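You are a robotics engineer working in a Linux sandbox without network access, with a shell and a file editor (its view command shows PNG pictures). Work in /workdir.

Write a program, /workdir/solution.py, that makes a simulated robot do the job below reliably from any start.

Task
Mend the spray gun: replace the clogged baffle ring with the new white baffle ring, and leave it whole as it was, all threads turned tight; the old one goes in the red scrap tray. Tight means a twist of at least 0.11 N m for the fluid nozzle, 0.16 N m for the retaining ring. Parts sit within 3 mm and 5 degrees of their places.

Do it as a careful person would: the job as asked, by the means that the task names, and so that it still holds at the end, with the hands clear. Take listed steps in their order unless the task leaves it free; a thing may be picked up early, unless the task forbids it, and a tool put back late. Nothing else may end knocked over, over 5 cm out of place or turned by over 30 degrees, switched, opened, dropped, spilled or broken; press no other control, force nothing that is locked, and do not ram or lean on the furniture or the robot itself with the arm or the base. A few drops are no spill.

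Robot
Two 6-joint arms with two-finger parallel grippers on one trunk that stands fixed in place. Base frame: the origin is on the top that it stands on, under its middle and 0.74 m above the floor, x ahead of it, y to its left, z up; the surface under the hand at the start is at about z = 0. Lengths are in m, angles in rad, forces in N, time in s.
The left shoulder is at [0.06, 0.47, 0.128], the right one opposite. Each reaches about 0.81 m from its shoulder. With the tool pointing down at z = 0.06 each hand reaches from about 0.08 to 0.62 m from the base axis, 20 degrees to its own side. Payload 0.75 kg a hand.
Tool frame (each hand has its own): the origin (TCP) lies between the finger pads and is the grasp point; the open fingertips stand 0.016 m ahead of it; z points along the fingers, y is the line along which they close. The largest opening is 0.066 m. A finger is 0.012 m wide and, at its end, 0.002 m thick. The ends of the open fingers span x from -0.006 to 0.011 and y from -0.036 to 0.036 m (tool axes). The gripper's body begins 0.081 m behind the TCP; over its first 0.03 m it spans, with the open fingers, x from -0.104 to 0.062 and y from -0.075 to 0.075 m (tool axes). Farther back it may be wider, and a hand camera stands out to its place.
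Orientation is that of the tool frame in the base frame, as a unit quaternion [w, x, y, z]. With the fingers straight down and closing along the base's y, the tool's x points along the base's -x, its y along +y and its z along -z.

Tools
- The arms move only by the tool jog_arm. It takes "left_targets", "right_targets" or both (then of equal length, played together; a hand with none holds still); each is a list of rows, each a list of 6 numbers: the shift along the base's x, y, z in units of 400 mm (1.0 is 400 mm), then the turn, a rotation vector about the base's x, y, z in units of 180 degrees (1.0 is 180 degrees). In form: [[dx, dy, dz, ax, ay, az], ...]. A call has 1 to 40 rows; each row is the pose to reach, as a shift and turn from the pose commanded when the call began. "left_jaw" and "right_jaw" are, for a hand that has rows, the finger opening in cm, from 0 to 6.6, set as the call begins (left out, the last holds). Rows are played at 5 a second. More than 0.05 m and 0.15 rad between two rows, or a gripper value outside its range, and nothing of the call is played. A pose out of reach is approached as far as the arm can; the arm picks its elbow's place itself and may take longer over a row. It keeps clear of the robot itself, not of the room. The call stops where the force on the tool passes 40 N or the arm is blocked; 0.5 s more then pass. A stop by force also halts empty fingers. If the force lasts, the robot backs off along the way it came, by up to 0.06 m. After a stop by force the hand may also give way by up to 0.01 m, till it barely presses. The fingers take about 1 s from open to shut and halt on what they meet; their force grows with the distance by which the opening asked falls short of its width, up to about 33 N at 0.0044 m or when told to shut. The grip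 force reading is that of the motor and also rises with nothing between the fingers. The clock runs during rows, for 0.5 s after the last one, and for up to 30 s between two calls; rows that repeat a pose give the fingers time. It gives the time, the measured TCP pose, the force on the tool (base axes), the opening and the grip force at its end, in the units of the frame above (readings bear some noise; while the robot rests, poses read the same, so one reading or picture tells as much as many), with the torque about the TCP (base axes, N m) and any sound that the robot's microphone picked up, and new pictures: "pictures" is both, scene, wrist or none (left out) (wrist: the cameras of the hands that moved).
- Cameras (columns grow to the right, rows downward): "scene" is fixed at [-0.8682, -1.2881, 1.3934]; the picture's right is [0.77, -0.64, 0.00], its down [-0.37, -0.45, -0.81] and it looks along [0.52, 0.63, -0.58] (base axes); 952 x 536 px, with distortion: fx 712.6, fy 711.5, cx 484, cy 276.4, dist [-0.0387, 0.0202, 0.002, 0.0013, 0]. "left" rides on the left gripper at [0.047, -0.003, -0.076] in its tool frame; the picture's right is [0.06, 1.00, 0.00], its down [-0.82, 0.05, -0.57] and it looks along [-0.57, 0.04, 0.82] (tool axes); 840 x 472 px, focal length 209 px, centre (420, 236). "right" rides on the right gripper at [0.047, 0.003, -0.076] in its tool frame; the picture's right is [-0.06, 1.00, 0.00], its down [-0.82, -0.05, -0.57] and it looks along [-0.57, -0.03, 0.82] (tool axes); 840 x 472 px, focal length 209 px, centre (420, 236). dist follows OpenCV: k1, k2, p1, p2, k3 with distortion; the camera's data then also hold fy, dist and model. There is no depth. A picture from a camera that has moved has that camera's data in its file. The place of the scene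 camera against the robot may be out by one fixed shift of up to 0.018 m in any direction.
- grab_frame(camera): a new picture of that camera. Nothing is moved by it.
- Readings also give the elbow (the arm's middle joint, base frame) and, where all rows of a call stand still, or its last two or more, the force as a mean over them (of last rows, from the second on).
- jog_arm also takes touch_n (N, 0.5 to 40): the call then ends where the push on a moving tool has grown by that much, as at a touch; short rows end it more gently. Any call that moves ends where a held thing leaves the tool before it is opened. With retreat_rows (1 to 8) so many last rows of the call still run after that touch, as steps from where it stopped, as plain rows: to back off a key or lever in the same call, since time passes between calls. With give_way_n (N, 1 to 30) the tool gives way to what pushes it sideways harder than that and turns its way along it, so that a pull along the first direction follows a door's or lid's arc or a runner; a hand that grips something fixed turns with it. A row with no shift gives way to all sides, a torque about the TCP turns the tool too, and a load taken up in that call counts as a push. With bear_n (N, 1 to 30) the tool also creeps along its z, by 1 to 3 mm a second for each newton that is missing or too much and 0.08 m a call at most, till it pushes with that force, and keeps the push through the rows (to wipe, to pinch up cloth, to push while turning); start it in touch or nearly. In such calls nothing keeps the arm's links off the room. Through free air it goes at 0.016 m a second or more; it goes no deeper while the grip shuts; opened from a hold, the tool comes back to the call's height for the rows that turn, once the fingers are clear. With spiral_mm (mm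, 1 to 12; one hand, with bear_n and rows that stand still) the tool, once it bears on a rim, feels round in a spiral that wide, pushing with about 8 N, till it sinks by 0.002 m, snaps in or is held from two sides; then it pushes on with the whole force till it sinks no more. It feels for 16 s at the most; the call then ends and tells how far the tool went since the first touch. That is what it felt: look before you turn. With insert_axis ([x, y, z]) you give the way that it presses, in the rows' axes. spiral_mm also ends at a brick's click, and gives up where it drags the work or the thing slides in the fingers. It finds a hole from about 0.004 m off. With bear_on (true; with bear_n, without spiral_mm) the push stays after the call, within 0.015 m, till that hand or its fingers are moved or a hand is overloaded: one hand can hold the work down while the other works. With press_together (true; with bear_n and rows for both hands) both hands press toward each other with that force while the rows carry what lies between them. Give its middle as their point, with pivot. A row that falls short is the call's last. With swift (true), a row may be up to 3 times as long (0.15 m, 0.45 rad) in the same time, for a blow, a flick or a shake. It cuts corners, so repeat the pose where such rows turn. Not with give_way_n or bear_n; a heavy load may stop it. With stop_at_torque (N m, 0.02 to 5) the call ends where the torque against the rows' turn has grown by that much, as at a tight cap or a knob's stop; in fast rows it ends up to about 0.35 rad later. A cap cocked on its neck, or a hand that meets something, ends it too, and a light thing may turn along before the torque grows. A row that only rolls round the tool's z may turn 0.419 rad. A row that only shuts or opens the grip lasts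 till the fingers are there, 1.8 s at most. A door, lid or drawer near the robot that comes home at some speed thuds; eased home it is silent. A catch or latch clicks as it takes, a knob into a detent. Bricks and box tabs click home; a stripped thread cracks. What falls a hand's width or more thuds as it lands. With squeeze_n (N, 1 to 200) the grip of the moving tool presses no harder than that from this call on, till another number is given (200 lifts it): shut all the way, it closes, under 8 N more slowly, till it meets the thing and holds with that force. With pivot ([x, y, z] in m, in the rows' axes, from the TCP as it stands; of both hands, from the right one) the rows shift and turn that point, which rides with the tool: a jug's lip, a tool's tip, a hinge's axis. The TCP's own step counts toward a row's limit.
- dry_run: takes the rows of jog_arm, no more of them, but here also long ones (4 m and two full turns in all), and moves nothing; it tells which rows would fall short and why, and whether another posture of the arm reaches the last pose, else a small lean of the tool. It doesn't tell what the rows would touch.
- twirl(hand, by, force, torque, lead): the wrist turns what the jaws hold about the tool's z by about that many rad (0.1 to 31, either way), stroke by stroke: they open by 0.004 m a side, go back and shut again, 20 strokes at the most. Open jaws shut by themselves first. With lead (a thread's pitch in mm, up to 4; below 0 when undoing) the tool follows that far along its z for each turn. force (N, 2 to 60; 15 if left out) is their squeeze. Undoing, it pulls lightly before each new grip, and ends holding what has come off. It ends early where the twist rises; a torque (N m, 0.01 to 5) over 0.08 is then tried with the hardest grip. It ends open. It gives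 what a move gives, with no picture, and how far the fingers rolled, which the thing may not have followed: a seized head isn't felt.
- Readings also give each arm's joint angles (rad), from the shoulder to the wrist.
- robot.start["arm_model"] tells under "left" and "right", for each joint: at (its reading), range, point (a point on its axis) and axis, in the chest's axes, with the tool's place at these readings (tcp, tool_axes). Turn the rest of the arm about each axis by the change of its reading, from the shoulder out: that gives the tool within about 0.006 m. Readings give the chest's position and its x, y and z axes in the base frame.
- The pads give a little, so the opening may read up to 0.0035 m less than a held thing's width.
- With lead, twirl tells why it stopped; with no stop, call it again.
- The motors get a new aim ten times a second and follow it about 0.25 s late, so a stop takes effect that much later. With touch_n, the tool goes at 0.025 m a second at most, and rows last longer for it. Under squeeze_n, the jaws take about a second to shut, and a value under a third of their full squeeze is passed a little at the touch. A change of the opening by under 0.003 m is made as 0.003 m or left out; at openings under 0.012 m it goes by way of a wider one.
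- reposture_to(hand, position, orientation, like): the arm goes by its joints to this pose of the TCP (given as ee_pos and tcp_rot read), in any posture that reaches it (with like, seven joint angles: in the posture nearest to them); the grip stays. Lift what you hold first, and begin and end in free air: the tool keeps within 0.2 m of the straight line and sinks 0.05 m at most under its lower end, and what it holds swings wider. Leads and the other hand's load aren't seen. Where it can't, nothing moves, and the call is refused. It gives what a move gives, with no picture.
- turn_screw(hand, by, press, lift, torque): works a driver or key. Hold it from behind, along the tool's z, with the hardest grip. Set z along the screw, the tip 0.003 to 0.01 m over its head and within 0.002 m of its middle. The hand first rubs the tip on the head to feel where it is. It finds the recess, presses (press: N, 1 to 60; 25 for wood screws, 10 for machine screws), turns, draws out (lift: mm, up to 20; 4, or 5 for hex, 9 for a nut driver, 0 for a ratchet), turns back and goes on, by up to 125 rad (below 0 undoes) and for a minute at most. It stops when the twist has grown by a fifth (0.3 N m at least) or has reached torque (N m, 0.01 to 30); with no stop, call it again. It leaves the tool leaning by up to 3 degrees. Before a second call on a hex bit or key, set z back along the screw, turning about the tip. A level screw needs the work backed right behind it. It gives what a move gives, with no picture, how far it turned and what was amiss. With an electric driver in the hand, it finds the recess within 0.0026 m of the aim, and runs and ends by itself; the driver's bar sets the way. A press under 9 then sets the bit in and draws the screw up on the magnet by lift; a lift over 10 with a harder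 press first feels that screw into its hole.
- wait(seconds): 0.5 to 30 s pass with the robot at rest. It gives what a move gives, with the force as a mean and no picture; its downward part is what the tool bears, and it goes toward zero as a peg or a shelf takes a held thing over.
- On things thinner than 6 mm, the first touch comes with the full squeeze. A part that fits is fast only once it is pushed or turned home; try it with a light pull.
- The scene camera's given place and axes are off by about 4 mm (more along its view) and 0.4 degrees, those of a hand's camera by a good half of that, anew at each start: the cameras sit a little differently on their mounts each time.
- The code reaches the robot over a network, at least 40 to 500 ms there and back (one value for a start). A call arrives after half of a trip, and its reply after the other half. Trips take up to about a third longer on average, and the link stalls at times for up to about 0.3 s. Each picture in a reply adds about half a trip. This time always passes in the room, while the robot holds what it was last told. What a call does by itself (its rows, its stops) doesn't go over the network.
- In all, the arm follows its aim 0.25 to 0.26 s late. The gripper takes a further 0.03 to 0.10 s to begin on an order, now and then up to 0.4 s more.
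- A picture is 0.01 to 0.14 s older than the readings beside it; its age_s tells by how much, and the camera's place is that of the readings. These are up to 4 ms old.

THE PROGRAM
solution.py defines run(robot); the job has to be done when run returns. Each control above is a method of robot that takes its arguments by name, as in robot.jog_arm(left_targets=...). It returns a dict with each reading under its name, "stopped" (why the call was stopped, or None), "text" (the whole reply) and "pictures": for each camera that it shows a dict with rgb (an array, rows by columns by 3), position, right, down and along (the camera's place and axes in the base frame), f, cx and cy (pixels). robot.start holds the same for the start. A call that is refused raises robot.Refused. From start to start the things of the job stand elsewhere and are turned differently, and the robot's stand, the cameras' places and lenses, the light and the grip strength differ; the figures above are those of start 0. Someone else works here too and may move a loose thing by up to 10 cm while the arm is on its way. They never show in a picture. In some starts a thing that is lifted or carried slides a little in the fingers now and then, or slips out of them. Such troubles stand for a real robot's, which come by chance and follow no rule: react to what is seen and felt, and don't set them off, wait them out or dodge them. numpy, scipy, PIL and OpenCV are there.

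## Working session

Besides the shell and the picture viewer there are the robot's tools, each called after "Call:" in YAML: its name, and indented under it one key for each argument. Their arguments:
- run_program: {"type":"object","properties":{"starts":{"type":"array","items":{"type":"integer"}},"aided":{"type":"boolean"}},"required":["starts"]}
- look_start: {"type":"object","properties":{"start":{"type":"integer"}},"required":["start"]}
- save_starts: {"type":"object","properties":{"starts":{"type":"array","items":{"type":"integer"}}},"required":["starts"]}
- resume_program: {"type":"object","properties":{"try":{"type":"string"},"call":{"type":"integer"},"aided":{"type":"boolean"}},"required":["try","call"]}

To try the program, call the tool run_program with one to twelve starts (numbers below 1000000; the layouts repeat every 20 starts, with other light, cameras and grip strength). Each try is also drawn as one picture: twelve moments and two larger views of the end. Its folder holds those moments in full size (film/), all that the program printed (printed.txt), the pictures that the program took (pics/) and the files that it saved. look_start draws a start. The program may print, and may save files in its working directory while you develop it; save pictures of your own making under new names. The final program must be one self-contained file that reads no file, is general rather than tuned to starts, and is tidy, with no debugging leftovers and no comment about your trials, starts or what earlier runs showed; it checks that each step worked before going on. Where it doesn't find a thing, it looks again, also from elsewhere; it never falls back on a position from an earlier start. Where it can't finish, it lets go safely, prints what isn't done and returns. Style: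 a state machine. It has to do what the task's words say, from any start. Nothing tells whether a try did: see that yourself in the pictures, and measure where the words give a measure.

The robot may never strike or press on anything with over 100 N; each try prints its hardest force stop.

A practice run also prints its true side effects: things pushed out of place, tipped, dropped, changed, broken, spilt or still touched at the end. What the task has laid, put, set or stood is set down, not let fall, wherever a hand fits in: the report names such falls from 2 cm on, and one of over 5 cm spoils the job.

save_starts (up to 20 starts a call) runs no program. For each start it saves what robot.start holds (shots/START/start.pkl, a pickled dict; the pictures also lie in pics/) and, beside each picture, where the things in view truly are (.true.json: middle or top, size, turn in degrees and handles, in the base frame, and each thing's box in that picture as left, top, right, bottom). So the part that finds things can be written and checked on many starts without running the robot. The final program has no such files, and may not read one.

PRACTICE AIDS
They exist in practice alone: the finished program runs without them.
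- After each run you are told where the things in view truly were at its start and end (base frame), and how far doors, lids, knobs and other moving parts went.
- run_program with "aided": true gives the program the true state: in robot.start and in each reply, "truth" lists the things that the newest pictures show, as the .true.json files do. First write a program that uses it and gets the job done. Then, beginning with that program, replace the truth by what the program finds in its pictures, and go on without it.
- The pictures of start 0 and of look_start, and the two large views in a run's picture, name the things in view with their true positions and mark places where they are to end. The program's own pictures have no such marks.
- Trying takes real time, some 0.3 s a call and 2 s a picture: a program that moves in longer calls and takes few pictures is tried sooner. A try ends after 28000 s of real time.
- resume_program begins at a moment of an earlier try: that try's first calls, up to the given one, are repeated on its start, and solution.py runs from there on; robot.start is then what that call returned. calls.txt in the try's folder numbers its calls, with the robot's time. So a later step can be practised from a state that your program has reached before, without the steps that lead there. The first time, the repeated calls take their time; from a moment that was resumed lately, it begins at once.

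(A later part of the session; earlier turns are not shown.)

```bash
cd /workdir; cat src/10_geometry.py src/20_vision.py
```

```text
import itertools

import cv2
import numpy as np
from scipy.spatial.transform import Rotation

MM = 0.001
DEG = np.pi / 180
UP = np.array([0.0, 0.0, 1.0])


# ---------------------------------------------------------------- geometry

def rot(vector):
    return Rotation.from_rotvec(vector).as_matrix()


def rotvec(matrix):
    return Rotation.from_matrix(matrix).as_rotvec()


def unit(vector):
    return vector / (np.linalg.norm(vector, axis=-1, keepdims=True) + 1e-12)


def ramp(x, low, high):
    return np.clip((x - low) / (high - low), 0, 1)


def wrap(angle, period=2 * np.pi):
    return (angle + period / 2) % period - period / 2


def swing(a, b):
    """The shortest rotation that takes direction a to direction b."""
    axis = np.cross(a, b)
    return rot(unit(axis) * np.arctan2(np.linalg.norm(axis), np.dot(a, b)))


def downward(heading):
    """Tool orientation with the fingers straight down, turned about the vertical."""
    return rot(UP * heading) @ np.diag([-1.0, 1.0, -1.0])


class Pose:
    """A rigid transform; calling it maps points."""

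    def __init__(self, R=None, t=(0, 0, 0)):
        self.R = np.eye(3) if R is None else np.array(R, float)
        self.t = np.array(t, float)

    @staticmethod
    def upright(x, y, z=0.0, yaw=0.0):
        return Pose(rot(UP * yaw), [x, y, z])

    def __matmul__(self, other):
        return Pose(self.R @ other.R, self.R @ other.t + self.t)

    def __call__(self, points):
        return np.asarray(points) @ self.R.T + self.t

    def inv(self):
        return Pose(self.R.T, -self.R.T @ self.t)

    def shifted(self, shift):
        return Pose(self.R, self.t + shift)

    def nudged(self, twist):
        """Turned about its own origin by twist[:3], shifted by twist[3:]."""
        return Pose(rot(twist[:3]) @ self.R, self.t + twist[3:])

    def twist_from(self, other):
        return np.r_[rotvec(self.R @ other.R.T), self.t - other.t]

    @property
    def yaw(self):
        return np.arctan2(-self.R[0, 1], self.R[1, 1])

    @property
    def tilt(self):
        return np.arccos(min(1.0, abs(self.R[2, 2])))


# ------------------------------------------------------------------ solids
# A solid gives points on its outline as seen from an eye (with their tangents and a point
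# inside), and tells which other points it hides. Sizes are given in millimetres.

class Box:
    """A box with rounded edges."""

    def __init__(self, x, y, z, colour=None, radius=0.0, spacing=6.0):
        self.low, self.high = np.sort([x, y, z], axis=1).T * MM
        self.colour, self.radius = colour, radius * MM
        self.middle = (self.low + self.high) / 2
        half = (self.high - self.low) / 2 - self.radius
        points, tangents, across = [], [], []
        for axis in range(3):
            count = int(2 * half[axis] / (spacing * MM))
            first, second = np.eye(3)[(axis + 1) % 3], np.eye(3)[(axis + 2) % 3]
            for a, b in [(1, 1), (1, -1), (-1, 1), (-1, -1)]:
                for along in (np.arange(count) + 0.5) / max(count, 1) * 2 - 1:
                    points.append(self.middle + half * (np.eye(3)[axis] * along + a * first + b * second))
                    tangents.append(np.eye(3)[axis])
                    across.append([a * first, b * second])
        self.points, self.tangents, self.across = map(np.array, (points, tangents, across))

    def outline(self, eye):
        view = np.einsum('nij,nj->ni', self.across, eye - self.points)
        sine = np.minimum(self.radius / (np.linalg.norm(view, axis=1, keepdims=True) + 1e-9), 1)
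        view = unit(view)
        side = np.sign(view[:, :1] - view[:, 1:]) * view[:, ::-1] * [-1, 1]
        normal = sine * view + np.sqrt(1 - sine ** 2) * side
        seen = normal.min(axis=1) >= 0
        points = self.points + self.radius * np.einsum('ni,nij->nj', normal, self.across)
        return points[seen], self.tangents[seen], np.tile(self.middle, (seen.sum(), 1))

    def hides(self, eye, points):
        ray = points - eye + 1e-9
        grow = 0.8 * MM - 0.3 * self.radius
        a, b = (self.low - grow - eye) / ray, (self.high + grow - eye) / ray
        return blocks(ray, np.minimum(a, b).max(axis=1), np.maximum(a, b).min(axis=1))


class Drum:
    """A cylinder about the z axis. `rims` names what of it gives a dependable edge."""

    def __init__(self, radius, z, colour=None, rims='top bottom sides', count=48):
        self.radius, (self.bottom, self.top) = radius * MM, np.array(z) * MM
        self.colour, self.rims = colour, rims.split()
        angles = np.arange(count) * 2 * np.pi / count
        self.out = np.c_[np.cos(angles), np.sin(angles), np.zeros(count)]

    def outline(self, eye):
        facing = self.out @ eye > self.radius
        middle = UP * (self.bottom + self.top) / 2
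        parts = []
        for name, z, seen, inside in [('top', self.top, facing != (eye[2] > self.top), middle),
                                      ('face', self.top, np.full(len(facing), eye[2] > self.top), UP * self.top),
                                      ('bottom', self.bottom, facing != (eye[2] < self.bottom), middle)]:
            if name in self.rims:
                out = self.out[seen]
                parts.append((out * self.radius + UP * z, np.cross(UP, out), np.tile(inside, (len(out), 1))))
        distance = np.hypot(eye[0], eye[1])
        if 'sides' in self.rims and distance > 1.3 * self.radius:
            heights = np.arange(self.bottom + 2 * MM, self.top - MM, 3 * MM)[:, None] * UP
            for sign in (-1, 1):
                angle = np.arctan2(eye[1], eye[0]) + sign * np.arccos(self.radius / distance)
                foot = self.radius * np.array([np.cos(angle), np.sin(angle), 0])
                parts.append((foot + heights, np.tile(UP, (len(heights), 1)), heights))
        return tuple(np.vstack(column) for column in zip(*parts))

    def hides(self, eye, points):
        ray = points - eye + 1e-9
        grow = 0.6 * MM
        a, b = (ray[:, :2] ** 2).sum(axis=1), ray[:, :2] @ eye[:2]
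        square = b * b - a * (eye[:2] @ eye[:2] - (self.radius + grow) ** 2)
        root = np.sqrt(np.maximum(square, 0))
        low, high = (self.bottom - grow - eye[2]) / ray[:, 2], (self.top + grow - eye[2]) / ray[:, 2]
        return (square > 0) & blocks(ray, np.maximum((-b - root) / a, np.minimum(low, high)),
                                     np.minimum((-b + root) / a, np.maximum(low, high)))


class Finger:
    """The three straight edges of a fingertip as the hand camera sees them, in the tool frame."""

    CORNERS = np.array([[16.3, 17.0, -20], [9.3, 0.4, 16], [-0.55, 0.0, 15], [-13.4, 3.6, -20]]) * MM
    colour = 'dark'

    def __init__(self, side, gap):
        self.corners = (self.CORNERS + [0, gap / 2, 0]) * [1, side, 1]

    def outline(self, eye):
        points, tangents = [], []
        for i, shares in enumerate([np.linspace(.1, .93, 14), np.linspace(.25, .75, 4), np.linspace(.07, .95, 14)]):
            edge = self.corners[i + 1] - self.corners[i]
            points.append(self.corners[i] + shares[:, None] * edge)
            tangents.append(np.tile(unit(edge), (len(shares), 1)))
        points = np.vstack(points)
        return points, np.vstack(tangents), np.tile(self.corners.mean(axis=0), (len(points), 1))

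    def hides(self, eye, points):
        return np.zeros(len(points), bool)


class Blind:
    """A solid that only hides others."""

    colour = None

    def __init__(self, solid):
        self.hides = solid.hides


def blocks(ray, enter, leave):
    return (enter < leave) & (leave > 0) & (enter < 1 - 2.5 * MM / np.linalg.norm(ray, axis=1))


class Body:
    """Solids at a pose. `slack` is how far a fit may expect it to be off: turn (3), shift (3)."""

    def __init__(self, solids, pose, slack=(0,) * 6):
        self.solids, self.pose, self.slack = solids, pose, np.array(slack, float)
        self.support = self.edges = 0.0


def slack(tilt=0.0, yaw=0.0, xy=0.0, z=0.0):
    return np.array([tilt * DEG, tilt * DEG, yaw * DEG, xy * MM, xy * MM, z * MM])


# ------------------------------------------------------------------ vision

class View:
    """A hand camera's picture, with maps of how much each pixel looks like each material."""

    TABLE = (-0.05, -0.12)      # log(red / green), log(blue / green) of the bench top

    def __init__(self, picture):
        self.rgb = np.asarray(picture['rgb'])
        self.focal = np.array([picture['f'], picture.get('fy', picture['f'])])
        self.centre = np.array([picture['cx'], picture['cy']]) - 0.5
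        if 'dist' in picture:
            matrix = np.array([[self.focal[0], 0, self.centre[0]], [0, self.focal[1], self.centre[1]], [0, 0, 1]])
            self.rgb = cv2.undistort(self.rgb, matrix, np.asarray(picture['dist'], float))
        self.size = np.array(self.rgb.shape[1::-1])
        image = cv2.GaussianBlur(self.rgb.astype(np.float32), (0, 0), 0.6)
        red, blue = self.chroma(image)
        bench = ((abs(red - self.TABLE[0]) < 0.075) & (abs(blue - self.TABLE[1]) < 0.1)
                 & (image[..., 1] > 60) & (image[..., 1] < 235))
        if bench.mean() > 0.03:
            cast = [self.TABLE[0] - np.median(red[bench]), 0, self.TABLE[1] - np.median(blue[bench])]
            image *= np.exp(cast).astype(np.float32)
        self.image = image
        self.red, self.blue = self.chroma(image)
        self.maps = {}
        self.fingers = np.zeros(self.rgb.shape[:2], np.uint8)

    @staticmethod
    def chroma(image):
        logs = np.log(image + 8)
        return logs[..., 0] - logs[..., 1], logs[..., 2] - logs[..., 1]

    def material(self, name):
        if name not in self.maps:
            red, blue, light = self.red, self.blue, self.image.max(axis=2)
            self.maps[name] = {
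                'vice': lambda: ramp(blue, -0.02, 0.2) * ramp(red, -0.75, -0.45),
                'ring': lambda: ramp(-red, 0.25, 0.5) * ramp(blue, -0.15, 0.05),
                'brass': lambda: ramp(-blue, 0.25, 0.6) * ramp(red, -0.25, -0.05) * ramp(-blue - 1.5 * red, -0.1, 0.15),
                'wood': lambda: ramp(red - blue, 0.15, 0.42) * ramp(-red, -0.5, -0.35),
                'orange': lambda: ramp(red, 0.15, 0.45) * ramp(-blue, 0.05, 0.2),
                'red': lambda: ramp(red, 0.15, 0.5) * ramp(blue + 0.5 * red, -0.1, 0.1),
                'white': lambda: ramp(blue, -0.27, -0.12) * ramp(-abs(red), -0.2, -0.1) * ramp(light, 110, 170),
                'dark': lambda: ramp(-light, -110, -60),
            }[name]().astype(np.float32)
        return self.maps[name]

    def project(self, points):
        """Pixels of points in the camera frame."""
        return points[..., :2] / np.maximum(points[..., 2:], 1e-3) * self.focal + self.centre

    def on_level(self, camera, pixels, z):
        """Where the rays through the pixels meet the height z, and whether they go down to it."""
        pixels = np.atleast_2d(pixels)
        rays = np.c_[(pixels - self.centre) / self.focal, np.ones(len(pixels))] @ camera.R.T
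        return camera.t + rays * ((z - camera.t[2]) / np.minimum(rays[:, 2:], -1e-3)), rays[:, 2] < -0.1

    @staticmethod
    def sample(image, pixels):
        pixels = pixels.astype(np.float32)
        return cv2.remap(image, pixels[..., 0], pixels[..., 1], cv2.INTER_LINEAR, borderMode=cv2.BORDER_REPLICATE)

    def mask_fingers(self, mount, gap):
        for side in (-1, 1):
            a, b, c, d = self.project(mount.inv()(Finger(side, gap).corners))
            far = [[self.centre[0] + side * 2000, a[1] - 25], a + [0, -12]]
            outline = np.array(far + [a, b, c, c + 4 * (d - c), [self.centre[0] + side * 2000, 2000]])
            cv2.fillPoly(self.fingers, [outline.astype(np.int32)], 1)
        self.fingers = cv2.dilate(self.fingers, np.ones((5, 5), np.uint8))

    def find_edges(self, pixels, normals, colour, reach):
        """Along each outward normal: how far off the material ends, and how surely (0 to 1)."""
        steps = np.arange(-reach - 4, reach + 4.01, 0.5)
        lines = pixels[:, None] + steps[:, None] * normals[:, None]
        sideways = (normals[:, ::-1] * [-1, 1])[:, None]
        share, shade = (sum(self.sample(image, lines + k * sideways) for k in (-1, 0, 1)) / 3
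                        for image in (self.material(colour), self.image))
        inner = np.arange(8, len(steps) - 8)
        drop = sum(share[:, inner - k] - share[:, inner + k] for k in (2, 3, 4)) / 3
        best = np.argmax(drop - 0.25 * (steps[inner] / reach) ** 2, axis=1)
        rows, window = np.arange(len(pixels)), np.arange(-5, 6)
        shade = shade[rows[:, None], inner[best][:, None] + window]
        step = shade[:, 1:3].mean(axis=1) - shade[:, -3:-1].mean(axis=1)
        slope = np.einsum('nkc,nc->nk', shade[:, :-2] - shade[:, 2:], unit(step))
        slope = np.maximum(slope - 0.4 * slope.max(axis=1, keepdims=True), 0) + 1e-9
        offsets = steps[inner[best]] + 0.5 * (slope @ window[1:-1]) / slope.sum(axis=1)
        return offsets, ramp(drop[rows, best], 0.2, 0.6) * ramp(np.linalg.norm(step, axis=1), 8, 35)

    def outlines(self, camera, bodies):
        """The outline points in sight, as (body, colour, points, pixels, outward normals)."""
        pieces = []
        for body in bodies:
            eye = body.pose.inv()(camera.t)
            for solid in body.solids:
                if solid.colour:
                    points, tangents, inside = solid.outline(eye)
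                    pieces.append((body, solid, body.pose(points), tangents @ body.pose.R.T, body.pose(inside)))
        if not pieces:
            return []
        points, tangents, inside = (np.vstack([piece[k] for piece in pieces]) for k in (2, 3, 4))
        owner = np.repeat(np.arange(len(pieces)), [len(piece[2]) for piece in pieces])
        to_camera = camera.inv()
        pixels = self.project(to_camera(points))
        normals = unit(self.project(to_camera(points + 1e-4 * tangents)) - pixels)[:, ::-1] * [-1, 1]
        normals *= np.sign(((pixels - self.project(to_camera(inside))) * normals).sum(axis=1))[:, None]
        seen = ((to_camera(points)[:, 2] > 0.02) & (pixels > 4).all(axis=1) & (pixels < self.size - 5).all(axis=1)
                & (abs((unit(points - camera.t) * tangents).sum(axis=1)) < 0.97))
        seen[seen] = self.fingers[tuple(np.round(pixels[seen]).astype(int).T[::-1])] == 0
        for body in bodies:
            local = body.pose.inv()
            eye, others = local(camera.t), local(points)
            for solid in body.solids:
                own = np.array([piece[0] is body and piece[1] is solid for piece in pieces])[owner]
                seen &= own | ~solid.hides(eye, others)
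        chosen = [seen & (owner == k) for k in range(len(pieces))]
        return [(piece[0], piece[1].colour, points[c], pixels[c], normals[c])
                for piece, c in zip(pieces, chosen) if c.any()]

    def best_shift(self, camera, bodies, reach):
        """The shift in pixels that best lays the bodies' outlines on their materials' borders."""
        steps = np.arange(-reach, reach + 1, 2.0)
        shifts = np.stack(np.meshgrid(steps, steps), axis=-1).reshape(-1, 2)
        score, count = np.zeros(len(shifts)), 1
        for _, colour, _, pixels, normals in self.outlines(camera, bodies):
            inside, outside = (self.sample(self.material(colour), shifts[:, None] + pixels + k * normals)
                               for k in (-3, 3))
            score, count = score + (inside - outside).sum(axis=1), count + len(pixels)
        return shifts[np.argmax(score / count - 0.05 * (shifts ** 2).sum(axis=1) / reach ** 2)]

    def fit(self, tool, mount, tool_slack, bodies, reaches, start=None):
        """Lay the bodies' outlines on the picture's edges by moving the tool and the bodies within
        their slack. Returns the tool's pose; updates each body's pose and support."""
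        slacks = np.concatenate([tool_slack] + [body.slack for body in bodies])
        priors = [tool] + [body.pose for body in bodies]
        tool = start or tool
        for reach in reaches:
            camera = tool @ mount
            hessian, gradient = np.eye(len(slacks)), np.zeros(len(slacks))
            for body in bodies:
                body.support = body.edges = 0.0
            for body, colour, points, pixels, normals in self.outlines(camera, bodies):
                offsets, trust = self.find_edges(pixels, normals, colour, reach)
                body.support += (trust * (abs(offsets) < 1.2)).sum()
                body.edges += len(offsets)
                depth = camera.inv()(points)[:, 2:]
                pull = np.c_[normals * self.focal, -((pixels - self.centre) * normals).sum(axis=1)] / depth @ camera.R.T
                jacobian = np.zeros((len(points), len(slacks)))
                jacobian[:, :6] = -np.c_[np.cross(points - tool.t, pull), pull]
                column = 6 * (1 + bodies.index(body))
                jacobian[:, column:column + 6] = np.c_[np.cross(points - body.pose.t, pull), pull]
                jacobian *= slacks
                spread = max(0.5, reach / 3)
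                weights = trust / (spread ** 2 + offsets ** 2)
                hessian += jacobian.T @ (jacobian * weights[:, None])
                gradient += jacobian.T @ (weights * offsets)
            poses = [tool] + [body.pose for body in bodies]
            drift = np.concatenate([pose.twist_from(prior) for pose, prior in zip(poses, priors)])
            step = np.linalg.solve(hessian, gradient - drift / np.maximum(slacks, 1e-6) * (slacks > 0)) * slacks
            tool = tool.nudged(step[:6])
            for body, twist in zip(bodies, step[6:].reshape(-1, 6)):
                body.pose = body.pose.nudged(twist)
        return tool

    def blobs(self, camera, colour, z, least=12):
        """The patches of a material, largest first, as points at the height z."""
        mask = ((self.material(colour) > 0.6) & (self.fingers == 0)).astype(np.uint8)
        count, labels, stats, _ = cv2.connectedComponentsWithStats(cv2.morphologyEx(mask, cv2.MORPH_OPEN, np.ones((2, 2))))
        found = []
        for label in sorted(range(1, count), key=lambda k: -stats[k, cv2.CC_STAT_AREA])[:20]:
            if stats[label, cv2.CC_STAT_AREA] >= least:
                points, below = self.on_level(camera, np.argwhere(labels == label)[:, ::-1], z)
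                if below.all():
                    found.append(points)
        return found
```

```bash
cd /workdir; cat src/30_models.py src/40_arm.py src/45_eye.py
```

```text
# ------------------------------------------------------------------ things
# The gun's frame stands on the bench under the spray axis, with x away from the grip.
# A part's frame is at the middle of its underside.

VICE = [Box((-120, 40), (-50, 50), (0, 10), 'vice', 3),
        Box((-114, -52), (15, 39), (8, 82), 'vice', 4), Box((-114, -52), (-15, -39), (8, 82), 'vice', 4),
        Box((-113, -53), (11, 15), (60, 87), 'orange'), Box((-113, -53), (-11, -15), (60, 87), 'orange'),
        Box((-135, 0), (-11, 11), (60, 90)), Box((-90, 0), (-8, 8), (100, 112)), Box((0, 40), (-10, 10), (40, 115)),
        Box((-112, -52), (-66, -58), (45, 55)), Drum(14, (12, 140))]
BOARD = [Box((-110, 110), (-60, 60), (0, 8), 'wood', spacing=8)]
HEAD = [Drum(23.3, (137, 161), 'ring', 'top sides'), Drum(13.3, (161, 179.4), 'brass', 'top'),
        Box((8, 15), (-4, 4), (180, 191)), Box((-8, -15), (-4, 4), (180, 191))]
MOUNTS = {'right': Pose(rot([-0.4683, -0.4975, 1.5752]), [0.0479, 0.003, -0.076]),
          'left': Pose(rot([-0.4903, -0.4607, 1.4596]), [0.0479, -0.003, -0.076])}


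# --------------------------------------------------------------------- arm

class Trouble(Exception):
    """A step did not work."""


class Arm:
    """One arm, moved in joint space so that each joint's friction and sag can be allowed for."""

    JOINTS = [0, 1, 3, 4, 5, 6]
    STICTION = np.array([3.5, 12, 8, 3.5, 4.5, 4]) * 1e-3      # how far the aim leads a moving joint
    SCATTER = np.array([2, 4, 4, 2, 2.5, 2]) * 1e-3            # how well a joint that moves can be placed
    TOLERANCE = np.array([0.6 * DEG, 0.6 * DEG, 1.0 * DEG, 0.4 * MM, 0.4 * MM, 1.5 * MM])
    SUBSETS = [np.array(s) for s in itertools.product([False, True], repeat=6)]

    def __init__(self, robot, side):
        self.robot, self.side = robot, side
        model, chest = robot.start['arm_model'][side], np.array(robot.start['chest position'])
        self.rest, self.limits, points, axes = (np.array(model[key], float)[self.JOINTS]
                                                for key in ('at', 'range', 'point', 'axis'))
        self.points, self.axes = points + chest, unit(axes)
        self.shoulder = self.points[1]
        self.rest_pose = Pose(Rotation.from_matrix(np.array(model['tool_axes']).T).as_matrix(), model['tcp'] + chest)
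        self.mount = MOUNTS[side]
        self.error = np.zeros(6)                                # from the pose that is read to the true one
        self.sag = np.array([0, -16, -9, 0, 0, 0]) * 1e-3
        self.take(robot.start)
        self.command, self.aim = Pose(downward(0), self.read.t), self.joints + self.sag

    def take(self, reply):
        self.joints = np.array(reply[self.side + '_joint angles'])[self.JOINTS]
        self.gap = reply[self.side + '_finger_gap']
        self.torque = np.array(reply[self.side + '_wrist_torque'])
        self.force = np.array(reply[self.side + '_wrist_force'])
        self.read = self.forward(self.joints)[0]

    @property
    def pose(self):
        return self.read.nudged(self.error)

    def forward(self, joints):
        pose, axes, points = Pose(), [], []
        for angle, point, axis in zip(joints - self.rest, self.points, self.axes):
            axes.append(pose.R @ axis)
            points.append(pose(point))
            turn = rot(axis * angle)
            pose = pose @ Pose(turn, point - turn @ point)
        pose = pose @ self.rest_pose
        return pose, np.c_[axes, np.cross(axes, pose.t - np.array(points))].T

    def solve(self, pose, joints):
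        """The joint readings at a true pose, next to the given ones; None where it is out of reach."""
        goal = Pose(rot(-self.error[:3]) @ pose.R, pose.t - self.error[3:])
        for _ in range(40):
            there, jacobian = self.forward(joints)
            miss = goal.twist_from(there)
            if np.linalg.norm(miss) < 1e-5:
                inside = (joints > self.limits[:, 0] + 0.03) & (joints < self.limits[:, 1] - 0.03)
                return joints if inside.all() and joints[2] > 0.4 else None
            step = np.linalg.solve(jacobian.T @ jacobian + 1e-6 * np.eye(6), jacobian.T @ miss)
            joints = joints + step / max(1, abs(step).max() / 0.3)
        return None

    def anchor(self, pose):
        """Go to a pose in free air by an absolute order, so that the commanded pose is known."""
        x, y, z, w = Rotation.from_matrix(pose.R).as_quat()
        self.take(self.robot.reposture_to(hand=self.side, position=pose.t.tolist(), orientation=[w, x, y, z]))
        self.command, self.aim = pose, self.solve(pose.nudged(self.error), self.joints)

    def play(self, aims, jaw=None, **options):
        """Send joint aims as rows."""
        if jaw is not None:
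            options[self.side + '_jaw'] = float(jaw * 100)
        for first in range(0, len(aims), 40):
            poses = [self.forward(aim)[0] for aim in aims[first:first + 40]]
            twists = [pose.twist_from(self.command) for pose in poses]
            rows = [np.r_[twist[3:] / 0.4, twist[:3] / np.pi].tolist() for twist in twists]
            reply = self.robot.jog_arm(**{self.side + '_targets': rows}, **options)
            self.take(reply)
            self.command, self.aim = poses[-1], aims[first:first + 40][-1]
            if reply['stopped']:
                self.command, self.aim = self.read, self.joints
                raise Trouble(f'the {self.side} arm was stopped: {reply["stopped"]}')

    def follow(self, path, learn=0.25):
        """Run through joint positions, each joint's aim leading by its friction; end relaxed."""
        path = np.array(path)
        lead = np.clip(np.diff(path, axis=0, prepend=[self.joints]) / 1e-4, -1, 1) * self.STICTION
        aims = list(path + self.sag + lead)
        self.play(aims + [aims[-1]] * 2 + [path[-1] + self.sag])
        self.sag += learn * np.clip(path[-1] - self.joints, -0.015, 0.015)

    def glide(self, target, pace=25 * MM, learn=0.25):
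        """Move along a straight line."""
        start, joints, path = self.pose, self.joints, []
        twist = target.twist_from(start)
        count = int(max(np.linalg.norm(twist[3:]) / pace, np.linalg.norm(twist[:3]) / 0.1)) + 1
        for share in np.arange(1, count + 1) / count:
            joints = self.solve(start.nudged(twist * share), joints)
            if joints is None:
                raise Trouble(f'the {self.side} arm cannot reach {target.t.round(3)}')
            path.append(joints)
        self.follow(path, learn)

    def miss(self, target):
        """How many tolerances the tool is from a pose."""
        return np.linalg.norm(target.twist_from(self.pose) / self.TOLERANCE)

    def trim(self, target, learn=0.25):
        """Make a small move with just those joints that promise the closest result."""
        jacobian = self.forward(self.joints)[1] / self.TOLERANCE[:, None]
        wanted = target.twist_from(self.pose) / self.TOLERANCE
        options = []
        for subset in self.SUBSETS:
            step = np.zeros(6)
            step[subset] = np.linalg.lstsq(jacobian[:, subset], wanted, rcond=None)[0]
            cost = ((wanted - jacobian @ step) ** 2).sum() + ((jacobian * self.SCATTER * subset) ** 2).sum()
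            options.append((cost, step))
        step = min(options, key=lambda option: option[0])[1]
        count = 2 + int(np.linalg.norm(wanted[3:] * self.TOLERANCE[3:]) / (3 * MM))
        if step.any():
            self.follow([self.joints + step * (k + 1) / count for k in range(count)], learn)
        return step.any()

    def settle(self, target, within=1.2, tries=6):
        """Trim until the tool is within so many tolerances of a pose."""
        if np.linalg.norm(target.t - self.pose.t) > 12 * MM or self.miss(target) > 40:
            self.glide(target)
        for _ in range(tries):
            if self.miss(target) < within or not self.trim(target):
                break

    def roll(self, angle, press=0.0, learn=0.0):
        """Turn the wrist alone (positive is clockwise from above), aiming `press` lower."""
        down = np.linalg.solve(self.forward(self.joints)[1], [0, 0, 0, 0, 0, -press])
        count = int(abs(angle) / 0.14) + 1
        aims = [self.aim + down + np.eye(6)[5] * angle * (k + 1) / count for k in range(count)]
        self.play(aims)

    def jaws(self, gap, squeeze=None):
        """Open to a gap, or shut with a force, holding still."""
        options = {'squeeze_n': squeeze} if squeeze else {}
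        self.play([self.aim] * 6, jaw=gap, **options)


class Hand(Arm):
    """An arm with its camera, and what it holds (a body in the tool frame)."""

    def __init__(self, robot, side):
        super().__init__(robot, side)
        self.held = None

    @property
    def camera(self):
        return self.pose @ self.mount

    def view(self):
        view = View(self.robot.grab_frame(camera=self.side)['pictures'][self.side])
        view.mask_fingers(self.mount, self.gap)
        return view

    def calibrate(self):
        """Find how the camera sits on its mount from the outline of the open fingers."""
        view = self.view()
        view.fingers[:] = 0
        fingers = Body([Finger(1, self.gap), Finger(-1, self.gap)], Pose())
        self.mount = view.fit(MOUNTS[self.side], Pose(), slack(0.15, 0.15, 2, 3), [fingers], [14, 12, 8, 4, 2, 2])
        return fingers.support > 0.5 * fingers.edges

    def track(self, bodies, wide=False, view=None):
        """Correct the tool's pose against the first of the bodies, and the others with it."""
        view = view or self.view()
        tool, start = self.pose, None
        bodies = list(bodies)
        if self.held:
            bodies.append(Body([Blind(solid) for solid in self.held.solids], tool @ self.held.pose))
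        if wide:
            camera, aim = self.camera, np.array([0, -100.0])
            seen, expected = (unit(camera.R @ np.r_[pixel / view.focal, 1])
                              for pixel in (aim + view.best_shift(camera, bodies, 40), aim))
            start = Pose(swing(seen, expected) @ camera.R, camera.t) @ self.mount.inv()
        tool = view.fit(tool, self.mount, slack(4, 4, 10, 10) if wide else slack(1, 1, 3, 3), bodies,
                        [16, 12, 10, 8, 6, 4, 3, 2, 2] if wide else [8, 6, 4, 3, 2, 2], start)
        self.error = tool.twist_from(self.read)
        return view
```

```bash
cd /workdir; cat dev/mk.sh dev/x.py dev/state.sh dev/last.sh dev/pics.py dev/tools.py dev/ov.py dev/e12.py
```

```text
#!/bin/bash
cd /workdir; cat src/[1-4]* dev/harness.py "$@" > solution.py; python3 -m py_compile solution.py
def tr(h,*names):
    d=next(d for d in h.robot.log[::-1] if d.get('truth'))
    return ' '.join(f"[{t['name'].split()[-2 if 'baffle' in t['name'] else -1]} {np.array(t['centre'])*1000} {t.get('yaw')} {t.get('tilt')}]" for t in d['truth'] if any(n in t['name'] for n in names) and 'centre' in t)
def look(h,bodies,tag='',names=(),wide=False):
    v=h.track(bodies,wide);W=h.pose;M=h.mount;G=bodies[0].pose;rel=G.inv()@W
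    h.robot.log[-1]['fit']=(W.R,W.t,M.R,M.t,[(b.pose.R,b.pose.t) for b in bodies]);h.robot.log[-1]['tag']=tag;h.robot.log[-1]['gap']=h.gap
    if tag!='q': print(tag,h.robot.n,'rel',rel.t/MM,'lean',rel.R[:2,2]/DEG,'hd %.0f'%(W.yaw/DEG),'gap %.1f'%(h.gap/MM),[(int(b.support),int(b.edges)) for b in bodies],'F',h.force,tr(h,*names))
    return v
def mark(name,r,**kw):
    print('MARK',name,r.n)
    def pk(o):
        if isinstance(o,Pose): return ('P',o.R,o.t)
        if isinstance(o,Hand): return ('H',o.side,{k:pk(getattr(o,k)) for k in ('error','sag','mount','command')})
        return o
    _pickle.dump({k:pk(v) for k,v in kw.items()},open(f'mark_{name}.pkl','wb'))
def unmark(r):
    st=_pickle.loads(STATE);r.start=dict(r.wait(seconds=.5));r.start['arm_model']=st.pop('model');r.log[0]['arm_model']=r.start['arm_model']
    def up(o):
        if isinstance(o,tuple) and o[0]=='P': return Pose(o[1],o[2])
        if isinstance(o,tuple) and o[0]=='H':
            h=Hand(r,o[1])
            for k,v in o[2].items(): setattr(h,k,up(v))
            h.aim=h.solve(h.command.nudged(h.error),h.joints);return h
        return o
    return {k:up(v) for k,v in st.items()}
def setup(r):
    t={t['name']:t for t in r.start['truth']};g=t['retaining ring'];b=t['gun parts board']
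    L=Hand(r,'left');L.anchor(Pose(downward(0),[.25,.42,.3]))
    gun=Body(VICE+HEAD,Pose.upright(*g['centre'][:2],0,g['yaw']*DEG));board=Body(BOARD,Pose.upright(*b['centre'][:2],0,b['yaw']*DEG),slack(0,2,3))
    h=Hand(r,'right');h.anchor(Pose(downward(0),gun.pose([0,0,.26])));print('cal',h.calibrate());look(h,[gun,board],'first',wide=True)
    return h,L,gun,board
def tour(h,B,zs,tag,offs=((0,0),),heads=(-80,-40,0,45,90,135,180,215)):
    G=B[0].pose
    for z in zs:
        for o in offs:
            for a in heads:
                R=downward(a*DEG);T=Pose(R,G([0,0,z*MM])+R@np.r_[o,0]*MM)
                d=(a*DEG-h.pose.yaw+1.9)%(2*np.pi)-1.9 if False else (h.joints[5]-(h.joints[0]-a*DEG))
                h.roll(-d);h.glide(T);look(h,B,'q');h.robot.log[-1]['tag']=tag
def park(h,B,P,eb,x,y,ztouch,name,gap):
    G=B[0].pose;eg=h.error.copy();sg=h.sag.copy();a=P.yaw+np.pi;bd=Body(BOARD,P)
    on=lambda z:Pose(downward(a),P(np.array([x,y,z])*MM))
    h.glide(on(240));h.error=eb;h.glide(on(100));look(h,[bd],'board',[name],wide=True)
    h.settle(on(ztouch+15),2);look(h,[bd],'board',[name])
    for z in [10,6,3,0,-3]: h.trim(on(ztouch+z),.25 if z>3 else 0);look(h,[bd],f'down{z}',[name])
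    h.jaws(gap);h.held=None;h.glide(on(70));look(h,[bd],'rel',[name]);h.glide(on(240))
    h.error=eg;h.sag=sg;h.glide(Pose(downward(0),G([0,0,.24])));h.jaws(.066);look(h,B,'back',wide=True)
#!/bin/bash
python3 -c "
import pickle
d=pickle.load(open('$1','rb'));d['model']=pickle.load(open('/workdir/shots/9/start.pkl','rb'))['arm_model']
print('STATE='+repr(pickle.dumps(d)))" > /workdir/dev/state.py
#!/bin/bash
cd /workdir; ls -d runs/* | tail -${1:-1}
import sys;sys.path.insert(0,'/workdir/dev')
from tools import *
from PIL import Image
def shots(run,tag=None):
    L=pickle.load(open(f'/workdir/{run}/log.pkl','rb'));F={}
    for f in sorted(glob.glob(f'/workdir/{run}/pics/*.png')):
        im=np.array(Image.open(f).convert('RGB'));F[int(im[::7,::7].sum())]=(f,im)
    out=[]
    for d in L:
        if d['call']=='grab_frame' and (tag is None or any(d.get('tag','').strip().startswith(t) for t in tag.split(','))):
            (c,p),=d['pictures'].items()
            if p['sum'] in F: p=dict(p,rgb=F[p['sum']][1],file=F[p['sum']][0]);out.append((d,p))
    return out
if __name__=='__main__':
    S=shots(sys.argv[1],sys.argv[2] if sys.argv[2]!='-' else None);S=eval('S['+sys.argv[3]+']');crop=eval(sys.argv[4]);k=float(sys.argv[5])
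    mont([p['rgb'] for d,p in S],'/workdir/v/a.png',crop=crop,k=k,cols=int(1800//((crop[2]-crop[0])*k)),labels=[f"{d['n']} {d.get('tag')}" for d,p in S])
import sys,pickle,json,glob,os
sys.path.insert(0,'/workdir/dev')
from mont import mont
import numpy as np
np.set_printoptions(precision=2,suppress=True,linewidth=200)
def load(*names):
    src=''.join(open(f).read() for f in sorted(glob.glob('/workdir/src/*.py')) if not names or os.path.basename(f)[:2] in names)
    g=sys._getframe(1).f_globals
    exec(compile(src,'solution','exec'),g)
def draw(view,camera,bodies,crop=(200,0,650,300),k=3,reach=2):
    import cv2
    im=cv2.resize(view.rgb,None,fx=k,fy=k,interpolation=cv2.INTER_CUBIC)
    for body,colour,points,uv,n in view.outlines(camera,bodies):
        off,w=view.find_edges(uv,n,colour,reach)
        for i in range(len(uv)):
            a=(uv[i]+.5)*k-.5;t=np.array([-n[i,1],n[i,0]])*3
            cv2.line(im,tuple(((a-t)*16).astype(int)),tuple(((a+t)*16).astype(int)),(255,0,255) if w[i]>.2 else (255,255,0),1,cv2.LINE_AA,4)
            if w[i]>.2: cv2.circle(im,tuple(((a+off[i]*n[i]*k)*16).astype(int)),18,(0,255,0),-1,cv2.LINE_AA,4)
    return im[crop[1]*k:crop[3]*k,crop[0]*k:crop[2]*k]
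def truth(s):
    things={}
    for c in ['scene','left','right']:
        for x in json.load(open(f'/workdir/shots/{s}/pics/000_{c}.true.json'))['things']:
            if 'size' in x: things[x['name']]=x
    return things
import sys;sys.path.insert(0,'/workdir/dev')
from pics import *
load('10','20','30')
S=shots('runs/017_start9','bare')
ims=[]
for i in [2,4,6,10,13,15]:
    d,p=S[i];v=View(p);W=Pose(*d['fit'][:2]);M=Pose(*d['fit'][2:4]);v.mask_fingers(M,d['gap']);G=Pose(*d['fit'][4][0])
    ims.append(draw(v,W@M,[Body(VICE,G)],crop=(240,0,600,280),k=2.5 if False else 2))
mont(ims,'v/a.png',cols=2,k=1.2)
def experiment(r):
    s=unmark(r);h=s['h'];G=s['G'];P=s['P'];gun=Body(VICE+[Drum(19,(130,154))],G);board=Body(BOARD,s['P'],slack(0,2,3));B=[gun,board]
    at=lambda z,a=0:Pose(downward(a),G([0,0,z*MM]))
    h.held=Body([Drum(10,(-8,18))],Pose())
    h.glide(at(240));park(h,B,s['P'],s['eb'],-30,-25,27.5,'nozzle',.036)
    tour(h,B,[200],'post',((25,0),))
    tour(h,B,[175],'post')
    h.roll(h.pose.yaw%(2*np.pi));h.jaws(.046)
    T=lambda z:at(z).shifted([.003,0,0])
    h.settle(T(163.5),2);look(h,B,'a');h.settle(T(163.5));look(h,B,'a',['clog']);h.jaws(0,12);look(h,B,'shut',['clog'])
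    h.held=Body([Drum(16,(9,18))],Pose())
    for z in range(167,195,4): h.trim(T(z));look(h,B,'lift',['clog'])
    h.glide(at(240));park(h,B,s['P'],s['eb'],-75,-35,25.5,'clog',.046)
    tour(h,B,[200],'bare',((25,0),))
    tour(h,B,[175],'bare')
    h.roll(h.pose.yaw%(2*np.pi));h.glide(at(240));look(h,B,'q');eg=h.error.copy()
    mark('bare',r,h=h,L=s['L'],G=G,P=s['P'],eb=s['eb'])
    a=P.yaw+np.pi;bd=Body(BOARD,P);on=lambda x,y,z,d=0:Pose(downward(a+d*DEG),P(np.array([x,y,z])*MM))
    h.glide(on(0,0,240));h.error=s['eb']
    for x,y,z,d in [(0,0,140,0),(70,0,70,0),(70,0,70,-90),(15,0,70,-90),(15,0,70,0),(-30,-25,60,0),(-30,-25,60,-90),(-75,20,60,-90),(-75,20,60,0),(-50,20,45,0),(-75,20,60,90),(-75,20,60,-170)]:
        h.glide(on(x,y,z,d));look(h,[bd],'q',wide=True);r.log[-1]['tag']='onboard'
```

```bash
cd /workdir; cat dev/harness.py dev/mont.py dev/ba.py; cat dev/e11.py dev/e10.py; python3 dev/pics.py runs/017_start9 post,bare 0:32:3 260,0,580,260 1.8
```

```text
import pickle as _pickle
class Recorder:
    def __init__(s, robot):
        s._r = robot; s.Refused = robot.Refused; s.start = robot.start; s.log = []; s.n = 0; s.note = {}
        s._keep('start', {}, robot.start)
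    def _keep(s, name, kw, rep):
        d = {k: v for k, v in rep.items() if k != 'pictures'}
        d['pictures'] = {c: {k: v for k, v in p.items() if k != 'rgb'} for c, p in (rep.get('pictures') or {}).items()}
        for c, p in (rep.get('pictures') or {}).items():
            d['pictures'][c]['sum'] = int(np.asarray(p['rgb'])[::7, ::7].sum())
        d['call'] = name; d['args'] = kw; d['n'] = s.n
        s.log.append(d)
    def __getattr__(s, name):
        f = getattr(s._r, name)
        def g(**kw):
            rep = f(**kw); s.n += 1; s._keep(name, kw, rep); return rep
        return g
    def save(s):
        _pickle.dump(s.log, open('log.pkl', 'wb'))
np.set_printoptions(precision=2,suppress=True,linewidth=200)
U=np.r_[[DEG]*3,[MM]*3]
def run(robot):
    r=Recorder(robot)
    try: experiment(r)
    finally: r.save()
import sys
from PIL import Image, ImageDraw
def mont(files,out,crop=None,k=1,cols=3,labels=None):
    ims=[]
    for i,f in enumerate(files):
        im=Image.open(f).convert('RGB') if isinstance(f,str) else Image.fromarray(f)
        if crop: im=im.crop(crop)
        im=im.resize((int(im.size[0]*k),int(im.size[1]*k)),Image.BICUBIC)
        ImageDraw.Draw(im).text((3,3),str(labels[i]) if labels else (f.split('/')[-1] if isinstance(f,str) else str(i)),fill=(255,255,0))
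        ims.append(im)
    w=max(i.size[0] for i in ims);h=max(i.size[1] for i in ims)
    W=Image.new('RGB',(w*min(cols,len(ims)),h*((len(ims)+cols-1)//cols)))
    for i,im in enumerate(ims): W.paste(im,(w*(i%cols),h*(i//cols)))
    W.save(out)
import sys,pickle
sys.path.insert(0,'dev')
from core0 import *
from mont import *
np.set_printoptions(precision=2,suppress=True,linewidth=200)
def finger_mask(pic):
    d=(pic.mat('dark')>.5).astype(np.uint8); d[:170]=0
    m=np.zeros(d.shape,np.uint8)
    cv2.fillPoly(m,[np.array([[350,190],[356,216],[280,472],[0,472],[0,260],[150,235]]),np.array([[482,182],[476,208],[590,472],[840,472],[840,200],[640,215]])],1)
    return m
def samples(bodies,cam):
    out=[]
    for bi,(pose,solids) in enumerate(bodies):
        eye=pose.inv()(cam.t)
        for si,s in enumerate(solids):
            if s.mat is None: continue
            X,T,ok=s.outline(eye)
            out.append((pose(X),T@pose.R.T,ok,pose(s.mid),s.mat,(bi,si)))
    return out
def allX(bodies,cam): return np.vstack([o[0] for o in samples(bodies,cam)])
def measure(pic,bodies,cam,reach,fm):
    ci=cam.inv();res=[]
    for X,T,ok,mid,mat,key in samples(bodies,cam):
        C=ci(X);uv=pic.project(C);t=pic.project(ci(X+1e-4*T))-uv
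        tl=np.linalg.norm(t,axis=1,keepdims=True)+1e-12;t/=tl
        n=np.c_[-t[:,1],t[:,0]];n*=np.sign(((uv-pic.project(ci(mid)))*n).sum(1))[:,None]
        ok=ok&(C[:,2]>.03)&(uv>3).all(1)&(uv<[836,468]).all(1)&(tl[:,0]*C[:,2]/pic.f>.25e-4)
        ok&=pic.sample(fm,uv[None])[0]==0
        for bi,(pose,solids) in enumerate(bodies):
            pi=pose.inv()
            for si,s in enumerate(solids):
                if (bi,si)!=key: ok&=~s.hides(pi(cam.t),pi(X),0.001)
        off=np.zeros(len(X));w=np.zeros(len(X))
        if ok.any(): off[ok],w[ok]=pic.find(uv[ok],n[ok],mat,reach)
        res.append((uv+off[:,None]*n,n,w,ok,uv))
    return [np.concatenate(x) for x in zip(*res)]
def draw(pic,m,crop=(200,0,650,300),k=3):
    im=cv2.resize(pic.raw,None,fx=k,fy=k,interpolation=cv2.INTER_CUBIC)
    q,n,w,ok,uv=m
    for i in np.nonzero(ok)[0]:
        a=(uv[i]+.5)*k-.5;t=np.array([-n[i,1],n[i,0]])*3
        cv2.line(im,tuple(((a-t)*16).astype(int)),tuple(((a+t)*16).astype(int)),(255,0,255) if w[i]>.2 else (255,255,0),1,cv2.LINE_AA,4)
        if w[i]>.2: cv2.circle(im,tuple((((q[i]+.5)*k-.5)*16).astype(int)),20,(0,255,0),-1,cv2.LINE_AA,4)
    return im[crop[1]*k:crop[3]*k,crop[0]*k:crop[2]*k]
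def bump(cam,d,piv): 
    R=rot(d[:3]);return Pose(R@cam.R,R@(cam.t-piv)+piv+d[3:])
def bundle(pics,cams,P,free,model,sched,sig=None,cprior=(.05,.01)):
    fms=[finger_mask(p) for p in pics]
    P0=dict(P)
    for reach,fr in sched:
        fr=free if fr else []
        nf=len(fr);N=nf+6*len(pics);H=np.zeros((N,N));g=np.zeros(N);tot=[]
        B=model(P);Bs=[model({**P,k:P[k]+1e-5}) for k in fr];ms=[]
        for j,(pic,cam) in enumerate(zip(pics,cams)):
            Bj=B(j) if callable(B) else B
            m=measure(pic,Bj,cam,reach,fms[j]);ms.append(m);q,n,w,ok,uv=m;u=w>0
            X=allX(Bj,cam)[u];f=lambda c,X:(pic.project(c.inv()(X))*n[u]).sum(1)
            f0=f(cam,X);r=(q[u]*n[u]).sum(1)-f0
            J=np.c_[np.array([(f(cam,allX(b(j) if callable(b) else b,cam)[u])-f0)/1e-5 for b in Bs]).reshape(nf,u.sum()).T,np.array([(f(bump(cam,e*1e-5,cam.t),X)-f0)/1e-5 for e in np.eye(6)]).T]
            ww=w[u]/(1+(r/max(.4,reach/4))**2)/.5**2
            ix=np.r_[np.arange(nf),nf+6*j+np.arange(6)]
            H[np.ix_(ix,ix)]+=J.T@(J*ww[:,None]);g[ix]+=J.T@(ww*r)
            pr=np.r_[[1/cprior[0]**2]*3,[1/cprior[1]**2]*3];e=np.r_[rotvec(cam.R@pic.read.R.T),cam.t-pic.read.t]
            H[ix[nf:],ix[nf:]]+=pr;g[ix[nf:]]-=pr*e
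            tot.append(r)
        for i,k in enumerate(fr):
            sg=(sig or {}).get(k,.005);H[i,i]+=1/sg**2;g[i]-=(P[k]-P0[k])/sg**2
        d=np.linalg.solve(H,g)
        for i,k in enumerate(fr):P[k]+=d[i]
        cams=[bump(c,d[nf+6*j:nf+6*j+6],c.t) for j,c in enumerate(cams)]
        r=np.concatenate(tot);print(reach,len(r),'mad',round(1.48*np.median(abs(r)),3))
    sd=np.sqrt(np.diag(np.linalg.inv(H)))
    print({k:(round(P[k]*1000,2),round(sd[i]*1000,2)) for i,k in enumerate(fr)}.__repr__().replace('np.float64',''))
    return cams,ms
def BX(lo,hi,r,mat,cnt):
    b=Box(lo,hi,r,mat);b.cnt=cnt;return b
def experiment(r):
    h,L,gun,board=setup(r);B=[gun,board];G=gun.pose
    at=lambda z,a=0:Pose(downward(a),G([0,0,z*MM]))
    h.settle(at(210),3);look(h,B,'210',wide=True)
    h.settle(at(158),3);look(h,B,'158');h.settle(at(158));look(h,B,'158')
    h.roll(-np.pi);look(h,B,'180');h.roll(np.pi);look(h,B,'0')
    for i in range(5):
        h.roll(2.6-h.joints[5]);h.settle(at(158+i,h.pose.yaw));look(h,B,f'start{i}')
        h.jaws(0,20);look(h,B,' shut',['vice'])
        h.roll(-5.2);look(h,B,' turned',['vice','retain','cap'])
        h.jaws(.058)
        h.roll(h.pose.yaw%(2*np.pi));look(h,B,' open')
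    h.settle(at(162,h.pose.yaw));look(h,B,'top');h.jaws(0,15)
    mark('loose',r,h=h,L=L,G=G,P=board.pose)
    z0=h.pose.t[2]/MM;a=h.pose.yaw;gun.solids=VICE;h.held=Body([Drum(23.3,(-4,20))],Pose())
    for i in range(1,13):
        h.trim(at(z0+4*i,a));look(h,B,'lift',['retain','cap'])
    mark('up',r,h=h,L=L,G=G,P=board.pose)
def experiment(r):
    L=Arm(r,'left');L.anchor(Pose(downward(0),[.25,.42,.3]))
    A=Arm(r,'right');home=Pose(downward(0),[.23,-.05,.26]);A.anchor(home)
    A.glide(home);A.trim(home);A.trim(home)
    lead=np.zeros(6);orig=A.follow
    def mk(scale,hold,rows):
        def follow(path,learn):
            path=np.array(path);d=path[-1]-A.joints
            if rows: path=np.array([A.joints+d*(k+1)/rows for k in range(rows)])
            new=np.where(abs(d)>1e-4,np.sign(d)*A.STICTION*scale,lead*.7)
            n=len(path);aims=[p+A.sag+lead+(new-lead)*min(1,(k+1)/max(1,n//3)) for k,p in enumerate(path)];lead[:]=new
            A.play(aims+[aims[-1]]*hold);A.sag+=learn*np.clip(path[-1]-A.joints,-.015,.015)
        return follow
    def full(T,learn): 
        q=A.solve(T,A.joints);A.follow([(q+A.joints)/2,q],learn)
    aim=[None]
    def plain(T,learn):
        if aim[0] is None: aim[0]=(T,A.solve(A.command.nudged(A.error),A.joints))
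        q=A.solve(T,A.joints);qp=A.solve(aim[0][0],A.joints);a=aim[0][1]+(q-qp)+.6*(qp-A.joints)
        A.play([aim[0][1]+(a-aim[0][1])*k/3 for k in (1,2,3)]);aim[0]=(T,a)
    for name,f,mv,learn in [('A',orig,A.trim,.4),('A.15',orig,A.trim,.15),('B',mk(1,0,0),A.trim,.3),('B hold',mk(1,3,0),A.trim,.3),('B slow',mk(1,0,9),A.trim,.3),('B full',mk(1,0,0),full,.3),('B full slow',mk(1,0,9),full,.3),('plain',None,plain,0)]:
        res=[];A.follow=f
        for rep in range(2):
            for z in list(range(0,-31,-3))+list(range(-27,0,3)):
                T=home.shifted(UP*z*MM);mv(T,learn);res.append(T.twist_from(A.pose))
        print(name,np.sqrt((np.array(res)[2:]**2).mean(0))/U,abs(np.array(res)[2:]).max(0)/U,A.sag*1000)
```

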